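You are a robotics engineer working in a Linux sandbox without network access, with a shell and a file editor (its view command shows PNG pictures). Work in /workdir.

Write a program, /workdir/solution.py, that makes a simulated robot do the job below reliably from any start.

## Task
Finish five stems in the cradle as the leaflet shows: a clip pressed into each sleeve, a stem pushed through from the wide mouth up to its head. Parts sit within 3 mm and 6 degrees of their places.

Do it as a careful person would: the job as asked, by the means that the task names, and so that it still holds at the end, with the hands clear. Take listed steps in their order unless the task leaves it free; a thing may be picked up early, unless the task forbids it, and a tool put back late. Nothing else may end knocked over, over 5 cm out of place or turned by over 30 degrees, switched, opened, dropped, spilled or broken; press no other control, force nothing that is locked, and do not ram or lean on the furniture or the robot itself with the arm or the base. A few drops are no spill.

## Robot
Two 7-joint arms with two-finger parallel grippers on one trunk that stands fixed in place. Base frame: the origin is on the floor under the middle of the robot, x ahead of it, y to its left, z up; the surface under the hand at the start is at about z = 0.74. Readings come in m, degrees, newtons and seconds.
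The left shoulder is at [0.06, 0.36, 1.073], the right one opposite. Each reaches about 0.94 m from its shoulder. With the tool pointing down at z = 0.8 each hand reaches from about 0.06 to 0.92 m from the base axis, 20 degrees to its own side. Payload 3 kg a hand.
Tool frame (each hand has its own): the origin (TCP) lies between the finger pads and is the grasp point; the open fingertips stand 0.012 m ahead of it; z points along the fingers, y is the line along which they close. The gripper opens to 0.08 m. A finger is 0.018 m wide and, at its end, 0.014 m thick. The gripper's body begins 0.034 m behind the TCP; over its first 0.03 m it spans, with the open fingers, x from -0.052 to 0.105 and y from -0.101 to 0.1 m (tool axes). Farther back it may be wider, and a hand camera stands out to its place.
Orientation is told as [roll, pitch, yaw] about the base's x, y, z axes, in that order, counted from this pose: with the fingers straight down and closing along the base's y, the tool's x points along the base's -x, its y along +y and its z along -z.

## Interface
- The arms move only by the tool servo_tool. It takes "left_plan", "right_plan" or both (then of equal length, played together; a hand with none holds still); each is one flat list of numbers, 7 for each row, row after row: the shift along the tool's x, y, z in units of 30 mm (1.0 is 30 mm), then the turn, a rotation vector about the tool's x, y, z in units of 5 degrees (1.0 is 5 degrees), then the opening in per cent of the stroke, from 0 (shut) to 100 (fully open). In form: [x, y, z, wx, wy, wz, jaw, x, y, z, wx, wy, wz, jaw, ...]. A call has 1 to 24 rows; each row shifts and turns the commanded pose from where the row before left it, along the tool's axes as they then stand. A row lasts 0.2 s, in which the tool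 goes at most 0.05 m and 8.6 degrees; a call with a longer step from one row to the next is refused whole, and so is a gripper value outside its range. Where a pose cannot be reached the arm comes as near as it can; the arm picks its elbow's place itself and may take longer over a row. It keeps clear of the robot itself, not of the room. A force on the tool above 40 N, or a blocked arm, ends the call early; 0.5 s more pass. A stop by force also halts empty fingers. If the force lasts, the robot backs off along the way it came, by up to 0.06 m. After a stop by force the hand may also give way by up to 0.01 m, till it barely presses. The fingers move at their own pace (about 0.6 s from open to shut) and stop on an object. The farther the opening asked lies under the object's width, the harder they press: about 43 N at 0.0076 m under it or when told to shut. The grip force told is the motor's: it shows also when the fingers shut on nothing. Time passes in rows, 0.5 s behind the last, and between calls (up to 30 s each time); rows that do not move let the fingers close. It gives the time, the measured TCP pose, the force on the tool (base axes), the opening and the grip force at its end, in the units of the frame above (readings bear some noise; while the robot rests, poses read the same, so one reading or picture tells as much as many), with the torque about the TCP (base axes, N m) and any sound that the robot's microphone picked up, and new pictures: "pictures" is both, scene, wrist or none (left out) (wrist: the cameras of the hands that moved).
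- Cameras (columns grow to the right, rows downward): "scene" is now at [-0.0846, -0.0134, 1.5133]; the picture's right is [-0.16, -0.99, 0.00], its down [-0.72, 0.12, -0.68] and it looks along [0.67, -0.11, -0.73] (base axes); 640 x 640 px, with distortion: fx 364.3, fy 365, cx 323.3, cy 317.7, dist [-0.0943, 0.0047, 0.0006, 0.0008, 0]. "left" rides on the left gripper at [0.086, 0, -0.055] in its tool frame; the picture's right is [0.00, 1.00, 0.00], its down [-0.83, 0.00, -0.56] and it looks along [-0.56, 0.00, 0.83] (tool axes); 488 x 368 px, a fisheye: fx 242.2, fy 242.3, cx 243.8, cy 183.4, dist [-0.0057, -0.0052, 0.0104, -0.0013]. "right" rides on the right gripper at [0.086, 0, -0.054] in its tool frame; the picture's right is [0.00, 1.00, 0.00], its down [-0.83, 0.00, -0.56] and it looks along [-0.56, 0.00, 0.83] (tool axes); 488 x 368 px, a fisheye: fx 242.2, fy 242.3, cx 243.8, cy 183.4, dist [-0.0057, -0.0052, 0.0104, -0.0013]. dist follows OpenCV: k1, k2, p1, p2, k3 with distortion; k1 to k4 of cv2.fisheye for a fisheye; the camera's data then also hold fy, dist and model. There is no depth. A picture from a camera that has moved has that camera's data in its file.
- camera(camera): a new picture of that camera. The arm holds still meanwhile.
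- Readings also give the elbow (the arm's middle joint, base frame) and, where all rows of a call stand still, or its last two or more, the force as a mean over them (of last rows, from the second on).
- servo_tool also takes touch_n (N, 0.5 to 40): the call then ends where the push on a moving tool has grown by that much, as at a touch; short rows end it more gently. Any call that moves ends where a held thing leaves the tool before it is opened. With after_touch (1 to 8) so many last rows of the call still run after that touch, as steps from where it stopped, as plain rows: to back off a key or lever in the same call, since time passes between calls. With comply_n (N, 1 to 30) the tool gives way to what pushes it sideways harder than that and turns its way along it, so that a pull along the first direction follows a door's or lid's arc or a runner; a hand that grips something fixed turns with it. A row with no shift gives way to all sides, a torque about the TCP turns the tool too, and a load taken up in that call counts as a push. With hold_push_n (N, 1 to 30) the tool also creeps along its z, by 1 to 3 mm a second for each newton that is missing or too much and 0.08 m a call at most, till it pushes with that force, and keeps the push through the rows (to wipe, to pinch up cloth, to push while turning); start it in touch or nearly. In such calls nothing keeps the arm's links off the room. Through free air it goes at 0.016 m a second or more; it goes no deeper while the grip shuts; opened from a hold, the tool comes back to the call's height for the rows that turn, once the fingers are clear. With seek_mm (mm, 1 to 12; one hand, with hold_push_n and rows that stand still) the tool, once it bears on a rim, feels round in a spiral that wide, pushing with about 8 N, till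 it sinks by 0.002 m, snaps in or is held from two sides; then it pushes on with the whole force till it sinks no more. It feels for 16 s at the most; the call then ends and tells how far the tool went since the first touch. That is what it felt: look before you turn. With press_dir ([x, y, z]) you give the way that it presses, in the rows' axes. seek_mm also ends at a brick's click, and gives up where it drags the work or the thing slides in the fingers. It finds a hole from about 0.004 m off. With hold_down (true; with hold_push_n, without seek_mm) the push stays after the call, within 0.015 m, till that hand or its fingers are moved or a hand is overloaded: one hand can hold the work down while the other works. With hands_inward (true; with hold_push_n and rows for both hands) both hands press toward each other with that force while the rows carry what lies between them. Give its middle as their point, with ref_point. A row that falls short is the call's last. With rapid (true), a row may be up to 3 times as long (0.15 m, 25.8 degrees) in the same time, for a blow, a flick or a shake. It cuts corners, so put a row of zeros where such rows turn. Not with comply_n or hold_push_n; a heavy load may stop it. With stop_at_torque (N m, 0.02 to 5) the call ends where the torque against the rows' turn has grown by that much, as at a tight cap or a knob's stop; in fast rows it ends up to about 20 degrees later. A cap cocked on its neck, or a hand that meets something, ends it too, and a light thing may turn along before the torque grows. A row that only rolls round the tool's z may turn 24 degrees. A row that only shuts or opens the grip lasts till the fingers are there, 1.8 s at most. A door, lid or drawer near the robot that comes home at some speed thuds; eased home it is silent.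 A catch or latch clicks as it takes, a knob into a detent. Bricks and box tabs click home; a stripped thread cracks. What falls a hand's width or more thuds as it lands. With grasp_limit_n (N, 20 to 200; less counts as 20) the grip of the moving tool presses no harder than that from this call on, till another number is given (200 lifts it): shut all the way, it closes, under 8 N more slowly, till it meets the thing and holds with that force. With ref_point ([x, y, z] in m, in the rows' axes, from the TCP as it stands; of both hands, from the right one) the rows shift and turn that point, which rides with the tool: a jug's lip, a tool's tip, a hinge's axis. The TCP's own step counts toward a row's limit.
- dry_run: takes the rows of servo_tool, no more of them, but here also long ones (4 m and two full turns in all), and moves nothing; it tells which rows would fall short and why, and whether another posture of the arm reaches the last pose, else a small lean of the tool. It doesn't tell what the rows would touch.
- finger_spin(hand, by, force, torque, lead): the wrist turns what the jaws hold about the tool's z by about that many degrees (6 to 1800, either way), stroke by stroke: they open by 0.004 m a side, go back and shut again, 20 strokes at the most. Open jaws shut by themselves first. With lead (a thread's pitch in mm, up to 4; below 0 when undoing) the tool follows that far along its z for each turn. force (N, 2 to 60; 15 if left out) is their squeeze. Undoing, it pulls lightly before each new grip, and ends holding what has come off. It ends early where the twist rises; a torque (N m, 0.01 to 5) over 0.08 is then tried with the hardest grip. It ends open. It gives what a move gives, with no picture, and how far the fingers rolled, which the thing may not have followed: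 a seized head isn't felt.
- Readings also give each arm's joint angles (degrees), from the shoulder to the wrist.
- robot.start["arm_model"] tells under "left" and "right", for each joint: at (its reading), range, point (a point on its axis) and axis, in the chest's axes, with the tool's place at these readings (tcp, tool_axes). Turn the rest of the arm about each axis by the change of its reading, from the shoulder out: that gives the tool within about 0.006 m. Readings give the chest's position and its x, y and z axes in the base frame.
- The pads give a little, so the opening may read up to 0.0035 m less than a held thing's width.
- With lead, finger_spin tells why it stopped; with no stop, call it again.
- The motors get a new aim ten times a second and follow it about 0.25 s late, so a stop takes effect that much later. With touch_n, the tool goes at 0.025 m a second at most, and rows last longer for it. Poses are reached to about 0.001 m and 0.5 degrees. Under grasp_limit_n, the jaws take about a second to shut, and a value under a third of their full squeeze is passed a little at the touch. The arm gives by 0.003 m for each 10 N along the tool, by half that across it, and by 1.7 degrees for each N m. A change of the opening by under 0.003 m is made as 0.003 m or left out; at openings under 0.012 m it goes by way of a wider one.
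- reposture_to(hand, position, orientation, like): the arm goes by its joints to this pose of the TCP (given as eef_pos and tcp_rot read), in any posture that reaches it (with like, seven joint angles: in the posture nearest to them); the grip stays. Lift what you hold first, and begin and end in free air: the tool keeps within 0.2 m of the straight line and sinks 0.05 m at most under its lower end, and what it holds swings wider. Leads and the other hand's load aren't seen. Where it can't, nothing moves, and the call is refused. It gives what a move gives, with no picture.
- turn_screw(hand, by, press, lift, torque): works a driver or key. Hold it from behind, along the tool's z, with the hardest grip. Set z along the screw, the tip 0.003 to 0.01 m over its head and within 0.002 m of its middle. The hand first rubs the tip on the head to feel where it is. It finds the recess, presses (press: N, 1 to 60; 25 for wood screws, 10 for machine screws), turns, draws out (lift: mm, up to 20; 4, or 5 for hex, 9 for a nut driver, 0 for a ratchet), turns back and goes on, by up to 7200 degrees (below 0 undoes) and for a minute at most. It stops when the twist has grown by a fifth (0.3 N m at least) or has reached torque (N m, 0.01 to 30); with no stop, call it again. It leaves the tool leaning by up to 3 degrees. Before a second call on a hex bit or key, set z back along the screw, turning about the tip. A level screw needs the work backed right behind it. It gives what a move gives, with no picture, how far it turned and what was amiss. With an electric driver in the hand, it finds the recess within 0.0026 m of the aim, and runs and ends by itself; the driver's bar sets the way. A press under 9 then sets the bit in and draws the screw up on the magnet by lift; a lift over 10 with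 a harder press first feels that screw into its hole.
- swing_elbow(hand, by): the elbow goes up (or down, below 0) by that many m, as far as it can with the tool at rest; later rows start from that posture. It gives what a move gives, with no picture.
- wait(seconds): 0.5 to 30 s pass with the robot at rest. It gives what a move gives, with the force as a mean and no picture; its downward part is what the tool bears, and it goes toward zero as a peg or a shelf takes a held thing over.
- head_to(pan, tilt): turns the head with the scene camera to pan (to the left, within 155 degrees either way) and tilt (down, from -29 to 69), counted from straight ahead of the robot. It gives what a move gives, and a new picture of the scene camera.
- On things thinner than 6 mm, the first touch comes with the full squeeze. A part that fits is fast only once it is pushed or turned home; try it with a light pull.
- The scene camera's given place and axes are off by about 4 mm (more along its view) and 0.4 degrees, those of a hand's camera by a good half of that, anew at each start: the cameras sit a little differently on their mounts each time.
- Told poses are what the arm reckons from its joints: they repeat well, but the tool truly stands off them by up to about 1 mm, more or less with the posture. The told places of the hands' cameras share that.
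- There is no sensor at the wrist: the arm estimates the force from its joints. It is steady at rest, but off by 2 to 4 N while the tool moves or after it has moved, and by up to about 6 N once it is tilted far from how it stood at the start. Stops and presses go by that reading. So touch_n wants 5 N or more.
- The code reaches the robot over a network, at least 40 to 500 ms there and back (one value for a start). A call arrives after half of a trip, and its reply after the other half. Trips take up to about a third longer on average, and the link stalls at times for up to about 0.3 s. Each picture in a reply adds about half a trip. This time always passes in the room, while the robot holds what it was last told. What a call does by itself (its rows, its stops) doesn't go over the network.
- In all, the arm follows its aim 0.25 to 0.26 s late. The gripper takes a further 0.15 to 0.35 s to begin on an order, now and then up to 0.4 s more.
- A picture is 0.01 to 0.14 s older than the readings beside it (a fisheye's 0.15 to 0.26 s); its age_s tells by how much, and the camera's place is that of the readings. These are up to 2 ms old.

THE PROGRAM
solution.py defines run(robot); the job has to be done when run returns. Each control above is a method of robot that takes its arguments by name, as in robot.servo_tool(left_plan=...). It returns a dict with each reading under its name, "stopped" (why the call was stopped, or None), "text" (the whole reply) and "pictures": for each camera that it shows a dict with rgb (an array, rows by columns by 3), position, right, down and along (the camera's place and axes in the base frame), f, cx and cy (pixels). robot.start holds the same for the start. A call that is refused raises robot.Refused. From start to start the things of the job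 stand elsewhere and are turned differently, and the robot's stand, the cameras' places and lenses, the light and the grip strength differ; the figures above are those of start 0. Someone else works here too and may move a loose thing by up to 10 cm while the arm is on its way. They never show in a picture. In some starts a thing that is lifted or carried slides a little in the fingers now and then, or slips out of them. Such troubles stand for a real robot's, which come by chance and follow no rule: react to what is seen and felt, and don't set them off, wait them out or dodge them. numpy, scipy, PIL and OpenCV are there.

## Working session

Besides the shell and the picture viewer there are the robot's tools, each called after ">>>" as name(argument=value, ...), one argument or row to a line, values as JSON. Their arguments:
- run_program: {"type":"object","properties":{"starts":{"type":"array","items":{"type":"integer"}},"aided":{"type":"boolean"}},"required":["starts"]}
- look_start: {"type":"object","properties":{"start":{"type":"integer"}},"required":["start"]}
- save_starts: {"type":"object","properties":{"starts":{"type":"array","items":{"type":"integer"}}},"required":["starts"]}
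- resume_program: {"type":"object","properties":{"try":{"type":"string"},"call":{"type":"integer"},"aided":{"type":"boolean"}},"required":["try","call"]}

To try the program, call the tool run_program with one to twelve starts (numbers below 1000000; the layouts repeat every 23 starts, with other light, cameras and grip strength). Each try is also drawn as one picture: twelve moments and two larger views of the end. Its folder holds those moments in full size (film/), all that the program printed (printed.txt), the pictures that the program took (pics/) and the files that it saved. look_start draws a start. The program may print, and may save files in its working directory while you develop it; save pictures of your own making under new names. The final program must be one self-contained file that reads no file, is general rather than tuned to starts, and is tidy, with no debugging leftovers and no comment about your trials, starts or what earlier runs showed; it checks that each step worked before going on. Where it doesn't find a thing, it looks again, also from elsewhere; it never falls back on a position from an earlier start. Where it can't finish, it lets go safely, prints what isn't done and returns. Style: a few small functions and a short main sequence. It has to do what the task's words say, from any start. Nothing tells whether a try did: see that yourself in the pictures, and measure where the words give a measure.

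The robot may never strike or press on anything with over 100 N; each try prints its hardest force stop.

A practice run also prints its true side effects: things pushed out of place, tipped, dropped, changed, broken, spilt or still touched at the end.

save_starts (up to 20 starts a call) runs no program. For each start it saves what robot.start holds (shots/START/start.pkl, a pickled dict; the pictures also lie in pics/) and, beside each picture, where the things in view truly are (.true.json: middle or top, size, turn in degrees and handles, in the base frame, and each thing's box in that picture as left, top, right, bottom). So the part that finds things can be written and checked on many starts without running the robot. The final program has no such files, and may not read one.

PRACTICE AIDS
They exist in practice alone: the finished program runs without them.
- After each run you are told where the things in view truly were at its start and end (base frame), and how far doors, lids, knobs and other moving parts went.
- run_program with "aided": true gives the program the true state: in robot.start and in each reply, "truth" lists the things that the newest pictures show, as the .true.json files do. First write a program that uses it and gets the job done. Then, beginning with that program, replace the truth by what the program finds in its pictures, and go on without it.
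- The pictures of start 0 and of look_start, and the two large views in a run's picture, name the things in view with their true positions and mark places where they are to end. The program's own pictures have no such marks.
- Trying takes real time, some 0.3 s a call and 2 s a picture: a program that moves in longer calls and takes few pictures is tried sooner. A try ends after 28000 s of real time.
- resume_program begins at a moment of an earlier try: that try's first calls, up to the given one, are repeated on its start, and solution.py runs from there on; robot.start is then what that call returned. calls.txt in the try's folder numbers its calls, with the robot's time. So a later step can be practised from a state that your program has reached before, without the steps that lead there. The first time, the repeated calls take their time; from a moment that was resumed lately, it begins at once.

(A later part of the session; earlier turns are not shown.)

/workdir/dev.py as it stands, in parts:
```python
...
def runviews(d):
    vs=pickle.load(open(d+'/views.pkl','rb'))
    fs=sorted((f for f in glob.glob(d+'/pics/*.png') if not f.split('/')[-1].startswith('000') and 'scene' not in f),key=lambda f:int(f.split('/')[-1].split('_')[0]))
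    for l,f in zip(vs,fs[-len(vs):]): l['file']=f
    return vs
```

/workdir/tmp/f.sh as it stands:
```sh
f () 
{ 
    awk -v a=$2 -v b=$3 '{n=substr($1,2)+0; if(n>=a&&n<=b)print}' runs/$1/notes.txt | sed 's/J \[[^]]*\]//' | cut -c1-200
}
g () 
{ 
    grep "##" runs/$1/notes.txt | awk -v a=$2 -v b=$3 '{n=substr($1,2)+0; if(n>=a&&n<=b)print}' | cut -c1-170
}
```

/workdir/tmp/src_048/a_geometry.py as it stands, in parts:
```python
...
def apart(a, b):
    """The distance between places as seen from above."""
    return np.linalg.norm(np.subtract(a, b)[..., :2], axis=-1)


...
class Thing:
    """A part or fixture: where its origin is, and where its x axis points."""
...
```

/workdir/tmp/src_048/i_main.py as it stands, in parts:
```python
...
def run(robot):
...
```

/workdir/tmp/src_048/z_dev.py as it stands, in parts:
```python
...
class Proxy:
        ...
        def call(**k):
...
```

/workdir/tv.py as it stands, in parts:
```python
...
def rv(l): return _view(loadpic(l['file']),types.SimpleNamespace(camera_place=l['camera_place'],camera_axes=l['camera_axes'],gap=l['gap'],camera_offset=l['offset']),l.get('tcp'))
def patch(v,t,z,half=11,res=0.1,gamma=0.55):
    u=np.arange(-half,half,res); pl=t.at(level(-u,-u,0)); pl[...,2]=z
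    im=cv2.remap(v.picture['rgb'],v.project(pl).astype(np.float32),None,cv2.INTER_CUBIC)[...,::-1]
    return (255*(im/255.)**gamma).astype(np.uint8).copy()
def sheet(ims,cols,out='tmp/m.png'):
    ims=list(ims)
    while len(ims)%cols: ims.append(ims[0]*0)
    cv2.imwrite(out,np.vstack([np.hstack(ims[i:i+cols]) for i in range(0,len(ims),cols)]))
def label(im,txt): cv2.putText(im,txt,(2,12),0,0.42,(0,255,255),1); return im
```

```bash
cd /workdir && . tmp/f.sh; cat > crop.py <<'EOF'
from tv import *
import sys
# crop.py name half  run:call[:x,y] ...
name,half=sys.argv[1],float(sys.argv[2]); ims=[]
for a in sys.argv[3:]:
    run,call,*xy=a.split(':'); ls=[l for l in runviews('runs/'+run) if l['call']<=int(call)]; l=ls[-1]; v=rv(l)
    ts=[t for t in l['truth'] if name in t['name']]; ref=np.array(eval(xy[0])) if xy else v.place
    if ts:
        t=min(ts,key=lambda t:apart(np.array(t['centre'])*1000,ref)); p=np.array(t['centre'])*1000
    if not ts or xy and apart(p,ref)>30: t=dict(yaw=90,tilt='?'); p=np.r_[ref[:2],776]
    ims.append(label(patch(v,Thing('t',p,t['yaw']),p[2]+4,half=half,res=half/140),f"{run[4:]}:{l['call']} t{t['tilt']} {p.round().astype(int)}"))
sheet(ims,min(5,len(ims)))
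EOF
python crop.py sleeve 42 049_start12:251 049_start12:261 049_start12:273 049_start12:428:680,-67 049_start12:496:680,-67 049_start11:363:725,33 049_start11:378:725,33 049_start11:783:725,33 049_start18:1579:725,33 049_start18:1579:680,33; g 049_start18 20 600 | grep -v "plan\|press False" | cut -c1-130; grep "## END" runs/049_start1[28]/notes.txt | grep -v stem
```

```text
[34] ## inspect sleeve [887.6 398.6 747.9] 146 s0.72 err [-0.4  1.6 -0.1] -0 left 14s
[42] ## take True gap 13.9 13s
[43] ## MISHAP in seat_sleeve
[49] ## check_sleeves [None, None, None, None, None] 8s
[49] ## recover  14s
[52] ## inspect sleeve [718.5 333.8 747.9] -98 s0.66 err [-0.5  0.8 -0.1] -0 left 6s
[58] ## take True gap 67.8 14s
[62] ## in_hand sleeve [859.3  33.7 805.6] 90 s0.69 err [-0.7 -0.3 -1.4] 0 shift [-0.   0.4  0. ] 0s
[69] ## seat_sleeve [np.float64(33.8)]sleeve [860.5  34.  775.5] 90 s0.58 err [ 0.5 -0.  -0.5] 0 true [860.  34. 776.] 46s
[72] ## inspect sleeve [587.1 361.7 747.9] 156 s0.68 err [-0.9  0.7 -0.1] -0 left 7s
[77] ## take True gap 67.8 12s
[80] ## in_hand sleeve [814.2  33.6 805.9] 90 s0.68 err [-0.8  0.6 -1.1] 0 shift [ 0.   0.4 -0. ] 0s
[87] ## seat_sleeve [np.float64(33.8)]sleeve [815.4  34.3 775.5] 90 s0.58 err [ 0.4  0.3 -0.5] 0 true [815.  34. 776.] 42s
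[90] ## inspect sleeve [806.3 314.3 747.9] 1 s0.67 err [-0.7  1.3 -0.1] 0 left 5s
[100] ## take False gap 0.0 19s
[104] ## inspect sleeve [848.3 -78.4 747.9] -30 s0.65 err [ 0.3 -0.4 -0.1] 0 right 11s
[112] ## take True gap 18.5 14s
[122] ## inspect sleeve [630.3 235.1 747.9] -0 s0.63 err [ 0.3  0.1 -0.1] 1 right 5s
[127] ## inspect sleeve [630.  235.4 747.9] -1 s0.70 err [-0.   0.4 -0.1] 0 left 14s
[136] ## take True gap 67.8 16s
[140] ## in_hand sleeve [771.6  34.4 804.7] 90 s0.65 err [0.6 0.4 1.7] 0 shift [-0.  -1.1 -0. ] 0s
[152] ## seat_sleeve [np.float64(33.8)]sleeve [769.3  34.1 775.5] 90 s0.55 err [-0.7  1.1 -0.5] 0 true [770.  33. 776.] 148s
[158] ## inspect GONE sleeve [806.3 314.3 747.9] 0.67 9s
[161] ## inspect sleeve [832.  265.8 747.9] -6 s0.65 err [ 0.   0.8 -0.1] -0 left 5s
[168] ## take True gap 67.8 14s
[171] ## in_hand sleeve [679.2  34.8 805.6] 90 s0.65 err [-1.8  0.8  1.6] 0 shift [-0.   0.9 -0. ] 0s
[179] ## seat_sleeve [np.float64(33.8)]sleeve [680.1  33.3 775.5] 90 s0.69 err [ 0.1  0.3 -0.5] -0 true [680.  33. 776.] 53s
[182] ## inspect sleeve [891.6 411.  747.9] 143 s0.67 err [-0.4  1.  -1.1] -1 left 9s
[187] ## take True gap 16.5 19s
[198] ## inspect sleeve [629.3 230.5 747.9] 0 s0.60 err [-0.7  0.5 -1.1] -1 left 6s
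[206] ## take True gap 67.8 26s
[210] ## in_hand sleeve [725.   33.8 805.5] 90 s0.55 err [-1.   0.8 -2.5] -1 shift [-0.   0.9  0. ] 0s
[217] ## seat_sleeve [np.float64(33.8)]sleeve [726.2  33.9 775.5] 90 s0.57 err [-0.8  0.9 -1.5] 0 true [727.  33. 777.] 137s
[221] ## inspect clip [751.9  76.1 750.5] 175 s0.69 err [-0.1  0.1  0.5] 1 left 6s
[227] ## take True gap 10.6 16s
[242] ## inspect clip [668.9 231.6 742.5] 151 s0.65 err [-1.1  0.6  0.5] 1 left 12s
[248] ## take True gap 10.3 16s
[251] ## in_hand clip [813.5  35.9 801.8] 90 s0.61 err [ 0.5 -0.1 -0.2] 1 shift [ 0.  -1.4  0. ] 0s
[261] ## press True [816.3  35.5 799.8]
[263] ## press_clip snap [814.9  33.8 775.5] 107s
[267] ## inspect clip [785.5 215.2 742.5] -174 s0.64 err [-0.5  0.2  0.5] 0 left 11s
[273] ## take True gap 10.3 17s
[276] ## in_hand clip [765.8  35.8 800.7] 90 s0.80 err [-1.2  0.8 -0.3] -1 shift [0.  0.1 0. ] 0s
[284] ## press True [771.9  35.1 800.2]
[286] ## press_clip snap [769.9  33.8 775.5] 58s
[294] ## inspect clip [635.9  -2.9 742.5] -66 s0.65 err [-0.1  1.1  0.5] -0 left 22s
[301] ## take True gap 10.3 16s
[304] ## in_hand clip [682.8  35.  801. ] 90 s0.72 err [-1.2 -0.  -0. ] -0 shift [-0.   0.3 -0. ] 0s
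[356] ## MISHAP in press_clip
[373] ## check_sleeves [[0.1, -0.6], [0.4, -0.5], [0.3, 0.6], [0.0, -1.3], [-0.5, -0.3]] 8s
[373] ## recover  41s
[377] ## inspect clip [554.4 238.  742.5] -21 s0.71 no truth left 13s
[386] ## take True gap 10.3 17s
[390] ## in_hand clip [849.6  35.1 802.6] 90 s0.69 no truth shift [ 0.  -0.3  0. ] 0s
[400] ## press True [860.6  36.  800.4]
[402] ## press_clip snap [859.9  33.8 775.5] 55s
[406] ## inspect clip [893.3 197.7 742.5] -113 s0.63 no truth left 5s
[412] ## take False gap 0.0 7s
[420] ## inspect clip face down [631.2 233.8 742.5] 90 s0.60 no truth left 11s
[427] ## take True gap 10.3 9s
[436] ## inspect clip on its side [632.5 233.5 743.8] 90 s0.69 err [-0.5  0.5 -0.2] -0 left 6s
[441] ## take True gap 10.3 6s
[450] ## inspect clip [633.1 234.6 742.5] 91 s0.70 err [0.1 0.6 0.5] -0 left 5s
[458] ## take True gap 10.3 9s
[461] ## in_hand clip [721.7  36.1 801.2] 90 s0.83 err [-0.3  1.1 -0.8] 0 shift [-0.   1.2 -0. ] 0s
[510] ## MISHAP in press_clip
[523] ## check_sleeves [[0.1, -0.6], [0.4, -0.5], [0.3, 0.6], [0.0, -1.3], [-0.5, -0.3]] 4s
[523] ## recover  15s
[527] ## inspect clip [627.6 233.7 742.5] 90 s0.67 err [-0.4  0.7  0.5] -0 left 5s
[534] ## take True gap 10.3 7s
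[537] ## in_hand clip [721.4  35.9 801.5] 90 s0.77 err [-0.6  0.9 -0.5] 0 shift [-0.   0.8 -0. ] 0s
[591] ## MISHAP in press_clip
runs/049_start12/notes.txt:[1584] ## END bare sleeve [860 -66 776] y90 t0 | [815 -67 776] y90 t0 | [770 -67 776] y90 t0 | [725 -67 776] y90 t0 | [680 -67 776] y90 t180
runs/049_start12/notes.txt:[1584] ## END roller clip [860 -64 784] y90 t0 | [815 -65 784] y90 t0 | [770 -65 784] y89 t0 | [725 -65 784] y90 t0 | [567 154 742] y90 t0
runs/049_start18/notes.txt:[1580] ## END bare sleeve [860  34 776] y90 t0 | [815  34 776] y90 t0 | [770  33 776] y90 t0 | [727  33 777] y90 t47 | [680  33 776] y90 t0
runs/049_start18/notes.txt:[1580] ## END roller clip [860  36 784] y91 t0 | [836 194 742] y6 t0 | [815  36 784] y90 t0 | [770  35 784] y91 t0 | [704  52 767] y169 t90Traceback (most recent call last):
  File "/workdir/crop.py", line 9, in <module>
    t=min(ts,key=lambda t:apart(np.array(t['centre'])*1000,ref)); p=np.array(t['centre'])*1000
  File "/workdir/crop.py", line 9, in <lambda>
    t=min(ts,key=lambda t:apart(np.array(t['centre'])*1000,ref)); p=np.array(t['centre'])*1000
                          ~~~~~^^^^^^^^^^^^^^^^^^^^^^^^^^^^^^^^
  File "<string>", line 49, in apart
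ValueError: operands could not be broadcast together with shapes (3,) (2,) 
```

View /workdir/tmp/m.png

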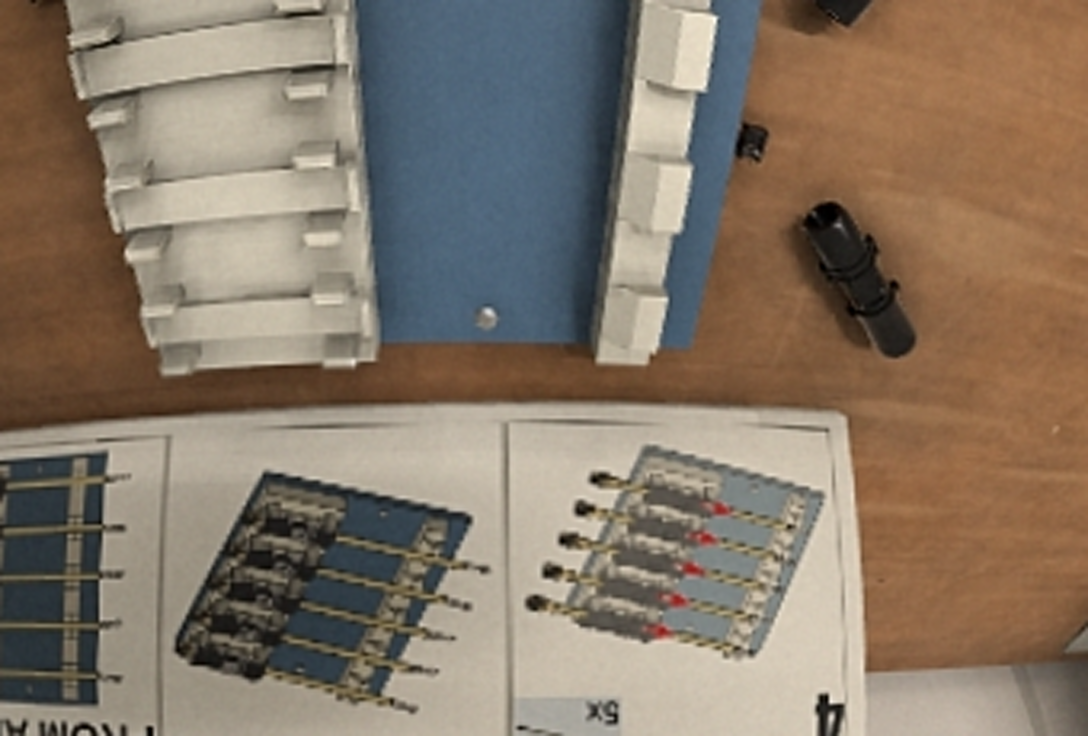

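```bash
cd /workdir && sed -i 's/np.array(eval(xy\[0\]))/np.r_[eval(xy[0]),0]/' crop.py && python crop.py sleeve 42 049_start12:251 049_start12:261 049_start12:273 049_start12:428:680,-67 049_start12:496:680,-67 049_start11:363:725,33 049_start11:378:725,33 049_start11:783:725,33 049_start18:34 049_start18:182 049_start18:198 049_start18:210 049_start18:217 049_start18:304:680,33 049_start18:373:680,33;  . tmp/f.sh; f 049_start11 363 376; f 049_start18 35 44
```

```text
[363] ## in_hand clip [712.5  35.1 800.7] 90 s0.58 err [ 0.5  0.1 -0.3] -0 shift [ 0.   0.2 -0. ] 0s
[364] l 2 [726.   34.8 803.4] [   0.2   34.9 -179.9] F [ 4.1 -0.3 -0.2] gap 10.5    
[365] l 2 [726.   34.7 803.4] [   0.2   34.8 -179.9] F [ 4.6 -0.2 -0.2] gap 10.5    
[366] l 2 [725.9  34.7 804.4] [   0.2   34.8 -179.9] F [4.8 0.7 0. ] gap 10.5    
[367] l 2 [726.8  35.1 804. ] [   0.2   34.8 -179.9] F [4.  1.9 0.1] gap 10.5    
[368] l 2 [726.1  34.8 804.3] [   0.2   34.8 -179.9] F [ 3.9  2.  -0.1] gap 10.5    
[369] l 2 [725.8  34.5 800.8] [   0.2   34.8 -179.9] F [2.  2.2 1.4] gap 10.5    
[370] l 3 [725.8  34.2 800.4] [   0.2   35.1 -179.9] F [2.4 3.5 7.2] gap 10.5    
[371] l 2 [725.6  34.1 799.9] [   0.4   35.2 -179.9] F [ 1.7  2.7 11.5] gap 10.5    
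[372] l 2 [725.6  34.7 799.6] [   0.4   35.3 -179.8] F [ 0.7  3.  16.5] gap 10.5    ['heard: snap']
[373] l 4 [725.7  34.5 800.7] [   0.2   34.8 -179.9] F [3.5 2.  1.3] gap 10.5    ['heard: pop']
[373] ## press True [725.8  34.5 800.8]
[374] l 1 [725.6  34.5 800.7] [   0.2   34.8 -179.9] F [3.7 2.  0.5] gap 23.4    
[375] l 2 [726.2  34.7 821. ] [   0.2   34.8 -179.9] F [ 1.9 -0.1 -1.8] gap 23.4    
[375] ## press_clip snap [726.1  33.8 775.5] 69s
[376] l 5 [707.9  35.  854.7] [  0.   20.1 179.9] F [1.6 1.8 1. ] gap 79.8    
[35] l 15 [866.1 413.4 817.1] [  0.2 -14.9 -34.3] F [ 2.  -0.1  2. ] gap 28.2    
[36] l 2 [866.8 413.3 766.6] [  0.2 -14.8 -34.5] F [ 2.  -0.9  1.1] gap 28.2  {'touch_n': 6}  
[37] l 1 [866.9 413.4 756.8] [  0.2 -14.8 -34.5] F [ 2.3 -0.5  1.3] gap 28.2  {'touch_n': 6}  
[38] l 2 [866.8 413.5 756.5] [  0.2 -14.8 -34.4] F [ 1.2 -0.5  1.3] gap 28.2    
[39] l 2 [866.3 412.2 757.4] [  0.2 -14.8 -34.4] F [2.1 0.5 0.4] gap 28.2    
[40] l 2 [866.1 413.3 756.9] [  0.2 -14.8 -34.4] F [ 2.8 -0.1  1.1] gap 28.2    
[41] l 1 [866.1 413.3 756.9] [  0.2 -14.8 -34.4] F [ 2.7 -0.1  1.1] gap 21.6  {'grasp_limit_n': 30}  
[42] l 3 [865.6 413.4 782.3] [  0.2 -14.8 -34.4] F [ 2.3 -1.7  1.3] gap 13.9   stopped in row 3 (left hand): the held thing left the tool; the commanded pose is now the measured one 
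[42] ## take True gap 13.9 13s
[43] l 18 [592.5  86.7 816.6] [   0.   -15.  -150.1] F [ 1.7 -1.8  0.1] gap 0.0    
[43] ## MISHAP in seat_sleeve
[44] l 8 [538.2  56.6 850. ] [  -0.1   20.  -150.1] F [ 2.2 -0.7  1.7] gap 79.9    
```

View /workdir/tmp/m.png

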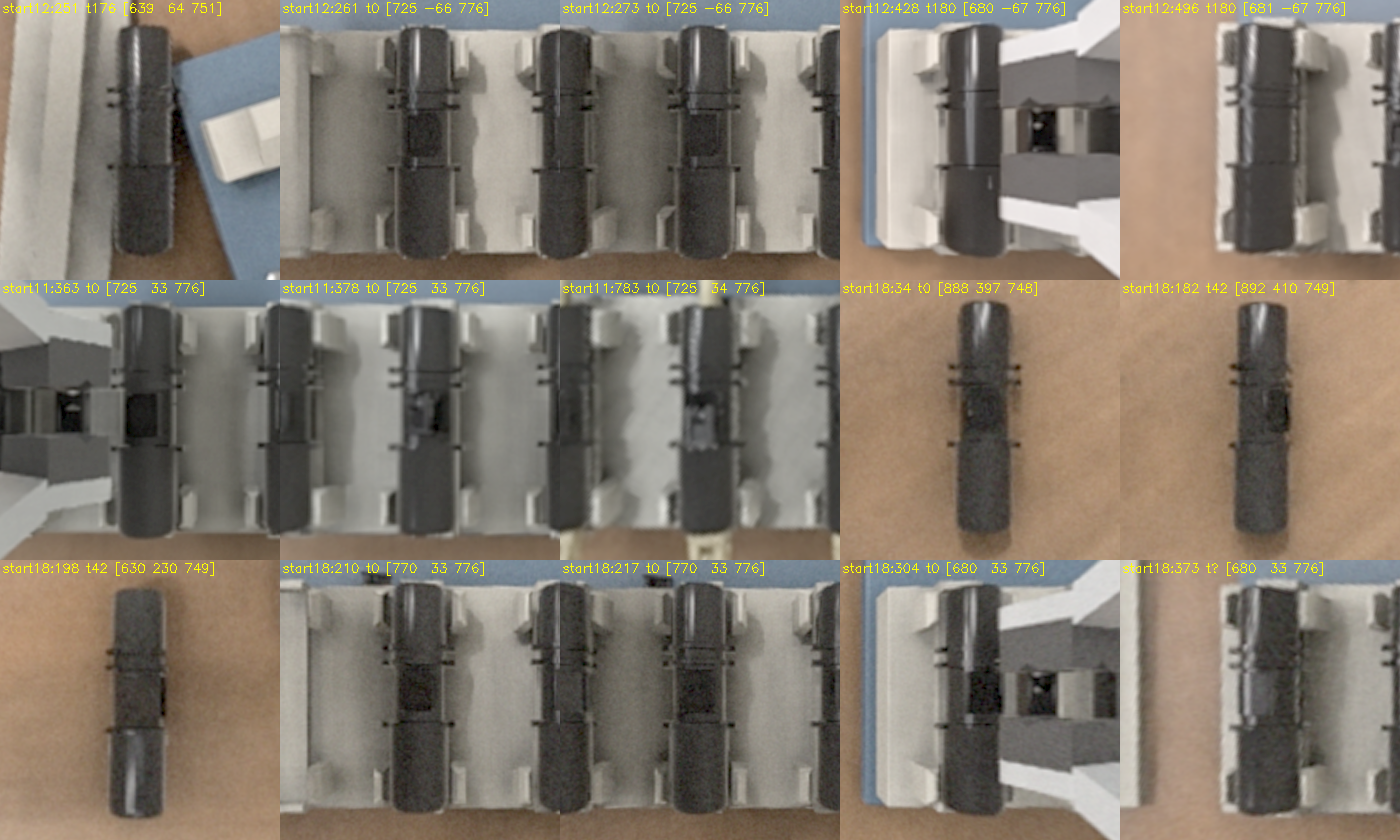

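```bash
cd /workdir && . tmp/f.sh; g 049_start13 150 620 | grep -v "in_hand\|press True" | cut -c1-130 | head -90
```

```text
[151] ## inspect clip [616.6 -55.8 742.5] -79 s0.67 err [0.6 0.2 0.5] -0 left 7s
[151] ## plan 0.3 left [90. 30.  0.] o19 -> GOAL [859.6  35.1 785.5] 90 0s
[156] ## take True gap 10.1 12s
[172] ## press_clip snap [859.3  33.4 775.5] 68s
[176] ## inspect clip [648.3 -47.5 742.5] -120 s0.61 err [ 0.3 -0.5  0.5] -0 left 8s
[176] ## plan 0.1 left [ 0. 20.  0.] o15 -> clip [590.   93.6 742.5] 210 1s
[181] ## take True gap 6.5 13s
[201] ## inspect GONE clip [590.   93.6 742.5] 0.00 30s
[205] ## inspect clip [833.5 -39.8 742.5] 73 s0.55 err [0.5 0.2 0.5] -0 left 8s
[205] ## plan 5.2 right [112.5  20.   -4. ] o21 -> clip [590.  233.6 742.5] 90 0s
[210] ## inspect clip [832.9 -39.4 742.5] 73 s0.65 err [-0.1  0.6  0.5] -0 right 17s
[210] ## plan 5.2 right [112.5  20.   -4. ] o21 -> clip [590.  233.6 742.5] 90 0s
[218] ## take True gap 10.4 16s
[228] ## inspect clip [589.3 234.  742.5] 90 s0.66 err [-0.7 -0.   0.5] 0 right 9s
[228] ## plan 0.1 left [90. 20.  0.] o19 -> GOAL [814.2  35.6 785.5] 90 0s
[234] ## inspect clip [590.2 233.9 742.5] 90 s0.64 err [ 0.2 -0.1  0.5] 0 left 18s
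[234] ## plan 0.1 left [90. 20.  0.] o19 -> GOAL [814.2  35.6 785.5] 90 0s
[240] ## take True gap 10.4 10s
[252] ## press_clip snap [814.3  33.5 775.5] 189s
[256] ## inspect clip [ 610.  -122.6  742.5] 139 s0.62 err [1.  0.4 0.5] 1 left 10s
[256] ## plan 0.1 left [90. 20.  0.] o19 -> GOAL [769.6  35.1 785.5] 90 0s
[263] ## take True gap 10.4 14s
[275] ## press_clip snap [769.3  33.6 775.5] 49s
[279] ## inspect clip [755.2 -75.5 742.5] -167 s0.61 err [0.2 0.5 0.5] -0 left 10s
[279] ## plan 0.1 right [90. 20.  0.] o19 -> GOAL [724.2  35.2 785.5] 90 0s
[284] ## inspect clip [754.4 -75.3 742.5] -167 s0.67 err [-0.6  0.7  0.5] 0 right 16s
[284] ## plan 0.1 right [90. 20.  0.] o19 -> GOAL [724.2  35.2 785.5] 90 0s
[290] ## take True gap 10.4 21s
[304] ## press_clip snap [724.3  33.7 775.5] 83s
[311] ## inspect GONE clip [ 676.6 -103.9  742.5] 0.66 16s
[315] ## inspect clip [588.3  82.9 742.5] -77 s0.41 err [ 2.3 -3.1 -8.5] 2 right 10s
[315] ## plan 3.9 left [75. 10.  0.] o0 -> clip [515.9  63.5 742.5] -77 1s
[324] ## inspect clip [587.7  86.5 742.5] -76 s0.46 err [ 1.7  0.5 -8.5] 3 left 26s
[324] ## plan 3.5 left [75. 10.  0.] o0 -> clip [515.3  67.1 742.5] -76 1s
[328] ## drag  14s
[340] ## inspect clip on its side [588.4  85.6 743.8] 105 s0.50 err [ 2.4 -0.4 -7.2] 105 left 31s
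[340] ## plan 3.8 left [-105.   10.    0.] o0 -> clip on its side [516.  105.  743.8] 105 1s
[346] ## drag  16s
[350] ## inspect clip on its side [584.7  86.4 743.8] 103 s0.44 err [-1.3  0.4 -7.2] 104 left 12s
[350] ## plan 2.5 right [-105.   10.    0.] o0 -> clip on its side [534.7  86.4 743.8] 103 1s
[355] ## inspect clip [586.7  87.5 742.5] 17 s0.44 err [ 0.7  1.5 -8.5] 18 right 16s
[355] ## plan 4.0 right [-15.  20.   0.] o0 -> clip [511.7  87.5 742.5] 17 0s
[359] ## drag  15s
[366] ## inspect GONE clip [586.7  87.5 742.5] 0.44 18s
[374] ## inspect clip face down [587.5  87.8 742.5] -172 s0.35 err [ 1.5  1.8 -8.5] -172 right 16s
[374] ## plan 4.3 left [-180.   10.    8.] o0 -> clip face down [512.5  87.8 742.5] -172 1s
[384] ## inspect clip on its side [588.6  85.4 743.8] 107 s0.51 err [ 2.6 -0.6 -7.2] 107 left 30s
[384] ## plan 5.1 left [-105.   10.    0.] o0 -> clip on its side [513.6  85.4 743.8] 107 1s
[389] ## drag  14s
[393] ## inspect clip [588.3  84.  742.5] -73 s0.40 err [ 3.3 -1.  -8.5] -73 left 9s
[393] ## plan 5.0 left [75. 20.  0.] o0 -> clip [515.8 103.4 742.5] -73 1s
[398] ## drag  7s
[409] ## inspect GONE clip [588.3  84.  742.5] 0.40 16s
[417] ## inspect clip [587.   83.8 742.5] -73 s0.44 err [ 2.  -1.2 -8.5] -72 left 10s
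[417] ## plan 3.8 left [75. 20.  0.] o0 -> clip [514.6  64.4 742.5] -73 1s
[427] ## drag  13s
[461] ## inspect clip on its end [585.9  84.6 745.8] 107 s0.51 err [ 1.9 -0.4 -5.2] 108 left 13s
[461] ## plan 2.1 right [-105.  -15.    0.] o0 -> clip on its end [575.9 101.9 749.8] 107 3s
[470] ## inspect clip face down [586.9  87.1 742.5] -166 s0.49 err [ 2.9  2.1 -8.5] -165 right 17s
[470] ## plan 5.0 right [165.  20.   0.] o0 -> clip face down [514.5 106.5 742.5] -166 0s
[481] ## drag  14s
[489] ## inspect clip on its end [583.1  85.  745.8] 98 s0.51 err [ 1.1 -0.  -5.2] 98 right 12s
[489] ## plan 2.2 left [75. 10.  8.] o0 -> clip on its end [563.1  85.  745.8] 98 3s
[494] ## inspect clip on its end [582.1  87.6 745.8] 103 s0.51 err [ 0.1  2.6 -5.2] 103 left 9s
[494] ## plan 1.4 left [75. 10.  0.] o0 -> clip on its end [562.8  92.8 745.8] 103 1s
[500] ## drag  6s
[504] ## inspect clip on its end [582.6  84.5 745.8] 101 s0.74 err [ 0.6 -0.5 -5.2] 101 left 4s
[504] ## plan 1.6 left [-105.   10.    0.] o0 -> clip on its end [563.3  79.3 745.8] 101 2s
[510] ## drag  8s
[514] ## inspect clip on its end [584.4  83.7 745.8] 102 s0.54 err [ 1.4 -0.3 -5.2] 102 left 6s
[514] ## plan 2.5 left [75. 20.  0.] o0 -> clip on its end [550.6  74.6 745.8] 102 4s
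[520] ## drag  7s
[524] ## inspect clip on its end [582.6  86.2 745.8] 101 s0.47 err [-0.4  2.2 -5.2] 101 left 6s
[524] ## plan 2.0 right [-90.  10.   0.] o0 -> clip on its end [565.3  76.2 745.8] 101 3s
[533] ## inspect GONE clip on its end [582.6  86.2 745.8] 0.47 15s
[540] ## inspect GONE clip [583.5  83.8 742.5] 0.36 8s
[544] ## inspect clip [585.3  87.1 742.5] 10 s0.32 err [ 2.3  3.1 -8.5] 10 right 4s
[544] ## plan 3.9 right [-15.  10.   0.] o0 -> clip [532.2 140.2 742.5] 10 1s
[555] ## drag  12s
[567] ## inspect clip face down [585.5  85.7 742.5] 0 s0.42 err [ 2.5  1.7 -8.5] 0 right 15s
[567] ## plan 4.3 right [ 0. 10.  0.] o0 -> clip face down [513.1 105.1 742.5] 0 1s
[578] ## drag  12s
[589] ## inspect GONE clip face down [585.5  85.7 742.5] 0.42 14s
```

```bash
cd /workdir && . tmp/f.sh; f 049_start18 294 358 | cut -c1-150
```

```text
[294] ## inspect clip [635.9  -2.9 742.5] -66 s0.65 err [-0.1  1.1  0.5] -0 left 22s
[294] ## plan 3.1 left [-90.  20.   0.] o19 -> GOAL [680.1  35.2 785.5] 90 0s
[295] l 8 [637.8  -2.2 815.7] [   0.1   19.9 -156.3] F [ 2.8 -1.1  1.5] gap 18.7    
[296] l 2 [637.8  -2.7 765.9] [   0.1   19.9 -156.3] F [ 1.1 -1.1  1.9] gap 18.7  {'touch_n': 6}  
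[297] l 2 [638.2  -1.5 765.9] [   0.1   19.9 -156.3] F [ 1.9 -0.8  1.7] gap 18.7    
[298] l 1 [638.   -1.2 757.4] [   0.1   19.9 -156.3] F [ 1.2 -1.3  1.7] gap 18.7  {'touch_n': 6}  
[299] l 2 [638.4  -1.8 757.1] [   0.1   19.9 -156.3] F [ 1.6 -1.5  1.1] gap 18.7    
[300] l 1 [638.4  -1.8 757.2] [   0.1   19.9 -156.3] F [ 1.6 -1.6  1. ] gap 10.3  {'grasp_limit_n': 30}  
[301] l 3 [638.6  -2.  781.8] [   0.1   19.9 -156.3] F [ 1.6 -1.1  1.4] gap 10.3    
[301] ## take True gap 10.3 16s
[302] l 24 [680.6  34.9 815.6] [ 0.1 19.9 -0.4] F [ 2.1 -0.7 -0.4] gap 10.3    
[303] l 2 [680.7  35.  815.7] [ 0.1 19.9  0.1] F [ 1.8 -1.9 -0.2] gap 10.3    
[304] ## in_hand clip [682.8  35.  801. ] 90 s0.72 err [-1.2 -0.  -0. ] -0 shift [-0.   0.3 -0. ] 0s
[305] l 2 [677.6  35.1 802. ] [ 0.1 19.9  0.1] F [ 1.8 -0.2 -0.2] gap 10.3    
[306] l 2 [678.   34.9 803. ] [ 0.1 19.9  0.1] F [ 1.  -0.6 -0.5] gap 10.3    
[307] l 2 [677.6  35.3 800.5] [ 0.1 19.9  0.1] F [ 1.4  0.3 -1.2] gap 10.3    
[308] l 3 [677.7  34.6 798.3] [ 0.1 19.9  0.1] F [-0.8  0.8  3.4] gap 10.3    
[309] l 2 [677.6  34.6 798.1] [ 0.  19.7  0.1] F [-0.2  0.6  8.9] gap 10.3    
[310] l 2 [677.6  34.6 798. ] [-0.1 19.6  0. ] F [-2.5  0.4 14.6] gap 10.3    
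[311] l 2 [677.6  34.6 797.9] [-0.2 19.4  0. ] F [-1.6 -0.8 20. ] gap 10.3    
[312] l 2 [677.6  34.6 797.8] [-0.2 19.3  0. ] F [-5.1  0.9 26.7] gap 10.3    
[313] l 5 [677.5  34.6 800.5] [ 0.1 19.9  0.1] F [ 1.6 -1.6 -0.7] gap 10.3    
[313] ## press False [677.6  35.3 800.5]
[314] l 1 [677.7  34.7 802.8] [ 0.1 19.9  0.1] F [ 1.8 -2.  -0.8] gap 10.3    
[315] l 2 [678.8  34.7 803.7] [ 0.1 19.9  0.1] F [ 2.3 -1.  -1.2] gap 10.3    
[316] l 2 [678.6  35.8 802.5] [ 0.1 19.9  0.1] F [ 1.8 -0.8  0.6] gap 10.3    
[317] l 2 [678.5  34.9 803.5] [ 0.1 19.9  0.1] F [ 1.  -1.8 -0.4] gap 10.3    
[318] l 2 [678.5  34.8 800.3] [ 0.1 19.9  0.1] F [ 1.7 -1.8 -0.1] gap 10.3    
[319] l 3 [678.6  34.6 798.7] [ 0.1 19.9  0. ] F [-0.9 -0.6  5.9] gap 10.3    
[320] l 2 [678.6  34.7 798.5] [ 0.  19.7  0. ] F [-1.8  0.3 10.8] gap 10.3    
[321] l 2 [678.5  34.6 798.3] [ 0.  19.7  0.1] F [-3.5  1.2 14.9] gap 10.3    
[322] l 2 [678.6  34.4 798.2] [-0.1 19.6  0. ] F [-5.8  0.9 20.6] gap 10.3    
[323] l 2 [678.6  34.5 797.9] [-0.1 19.4  0.1] F [-6.6  2.2 26. ] gap 10.3    
[324] l 5 [679.1  35.6 800.4] [ 0.1 19.9  0.1] F [ 1.6 -1.  -0.9] gap 10.3    
[324] ## press False [678.5  34.8 800.3]
[325] l 1 [679.1  35.7 803.3] [ 0.1 19.9  0.1] F [ 0.2 -1.4  0.1] gap 10.3    
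[326] l 2 [676.7  34.8 802.7] [ 0.1 19.9  0.1] F [1.3 0.  0.9] gap 10.3    
[327] l 2 [676.6  34.9 802.6] [ 0.1 19.9  0.1] F [1.3 0.  0.8] gap 10.3    
[328] l 2 [676.6  34.8 802.7] [ 0.1 19.9  0.1] F [1.2 0.  0.9] gap 10.3    
[329] l 2 [677.2  35.9 803.4] [ 0.1 19.9  0.1] F [ 1.5 -0.2  0.3] gap 10.3    
[330] l 2 [677.3  34.9 803.4] [ 0.1 19.9  0.1] F [ 1.  -0.4  0.3] gap 10.3    
[331] l 2 [677.3  35.1 800.8] [ 0.1 19.9  0.1] F [ 1.5 -0.2 -0.8] gap 10.3    
[332] l 3 [677.   35.  798.4] [ 0.  19.8  0. ] F [ 1.4 -0.6  5.2] gap 10.3    
[333] l 2 [677.   35.1 798.3] [ 0.  19.7  0. ] F [0.8 0.3 9. ] gap 10.3    
[334] l 2 [677.4  35.  798.2] [ 0.  19.6  0.1] F [-1.9  1.7 14.8] gap 10.3    
[335] l 2 [677.5  34.9 798.1] [ 0.  19.5  0.1] F [-2.4  2.9 20.2] gap 10.3    
[336] l 2 [677.5  34.9 798. ] [-0.1 19.4  0.1] F [-4.4  2.3 25.9] gap 10.3    
[337] l 5 [677.3  35.  800.4] [ 0.1 19.9  0.1] F [ 1.9 -1.3  0. ] gap 10.3    
[337] ## press False [677.3  35.1 800.8]
[338] l 1 [677.   35.1 803.7] [ 0.1 19.9  0.1] F [ 1.9 -1.   0.3] gap 10.3    
[339] l 2 [677.9  36.1 803.5] [ 0.1 19.9  0.1] F [ 2.1 -1.   0.1] gap 10.3    
[340] l 2 [677.9  36.  800.2] [ 0.1 19.9  0.1] F [ 2.1 -0.6  0.2] gap 10.3    
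[341] l 3 [677.6  35.6 798.1] [ 0.1 19.8  0.1] F [-1.1  0.6  5.7] gap 10.3    
[342] l 2 [677.6  35.5 798. ] [ 0.  19.7  0. ] F [-0.5 -0.3  8.7] gap 10.3    
[343] l 2 [677.6  35.6 797.9] [-0.1 19.6  0. ] F [-2.5 -0.8 14.5] gap 10.3    
[344] l 2 [677.7  35.5 797.8] [-0.1 19.6  0. ] F [-5.6  0.7 20.7] gap 10.3    
[345] l 2 [677.9  35.5 797.6] [-0.1 19.5  0. ] F [-7.3  0.1 26.1] gap 10.3    
[346] l 5 [677.8  35.7 800.2] [ 0.1 19.9  0.1] F [ 0.6 -0.6 -0.5] gap 10.3    
[346] ## press False [677.9  36.  800.2]
[347] l 1 [677.4  35.8 803.1] [ 0.1 19.9  0.1] F [ 1.4 -0.3 -0.7] gap 10.3    
[348] l 2 [677.9  34.2 803.4] [ 0.1 19.9  0.1] F [ 1.5 -1.  -0.4] gap 10.3    
[349] l 2 [677.9  34.4 801. ] [ 0.1 19.9  0.1] F [ 0.5 -1.  -0.4] gap 10.3    
[350] l 3 [677.9  34.2 798.3] [ 0.1 19.9  0.1] F [-1.1 -0.4  4.7] gap 10.3    
[351] l 2 [677.9  34.2 798.2] [ 0.  19.7  0. ] F [-0.5 -1.2  8. ] gap 10.3    
[352] l 2 [677.9  34.2 798.1] [ 0.  19.6  0.1] F [-3.4  0.1 14.3] gap 10.3    
[353] l 2 [678.   34.2 798. ] [-0.1 19.6  0. ] F [-5.5 -0.3 19.9] gap 10.3    
[354] l 2 [678.   34.2 797.9] [-0.1 19.4  0.1] F [-5.8  0.7 25.2] gap 10.3    
[355] l 5 [678.   34.4 800.5] [ 0.1 19.9  0.1] F [ 2.3 -0.3  0.6] gap 10.3    
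[355] ## press False [677.9  34.4 801. ]
[356] l 1 [677.7  34.5 803.8] [ 0.1 19.9  0.1] F [ 1.8 -0.9  0. ] gap 10.3    
[356] ## MISHAP in press_clip
[357] l 9 [629.5 234.  815.7] [ 0.1 20.   0.1] F [ 1.8 -1.   0.7] gap 10.3    
[358] l 2 [629.6 233.3 757.2] [ 0.1 20.   0.1] F [-0.3 -0.5  1.2] gap 10.3  {'touch_n': 6} stopped in row 2 (left hand): the force on the tool changed
```

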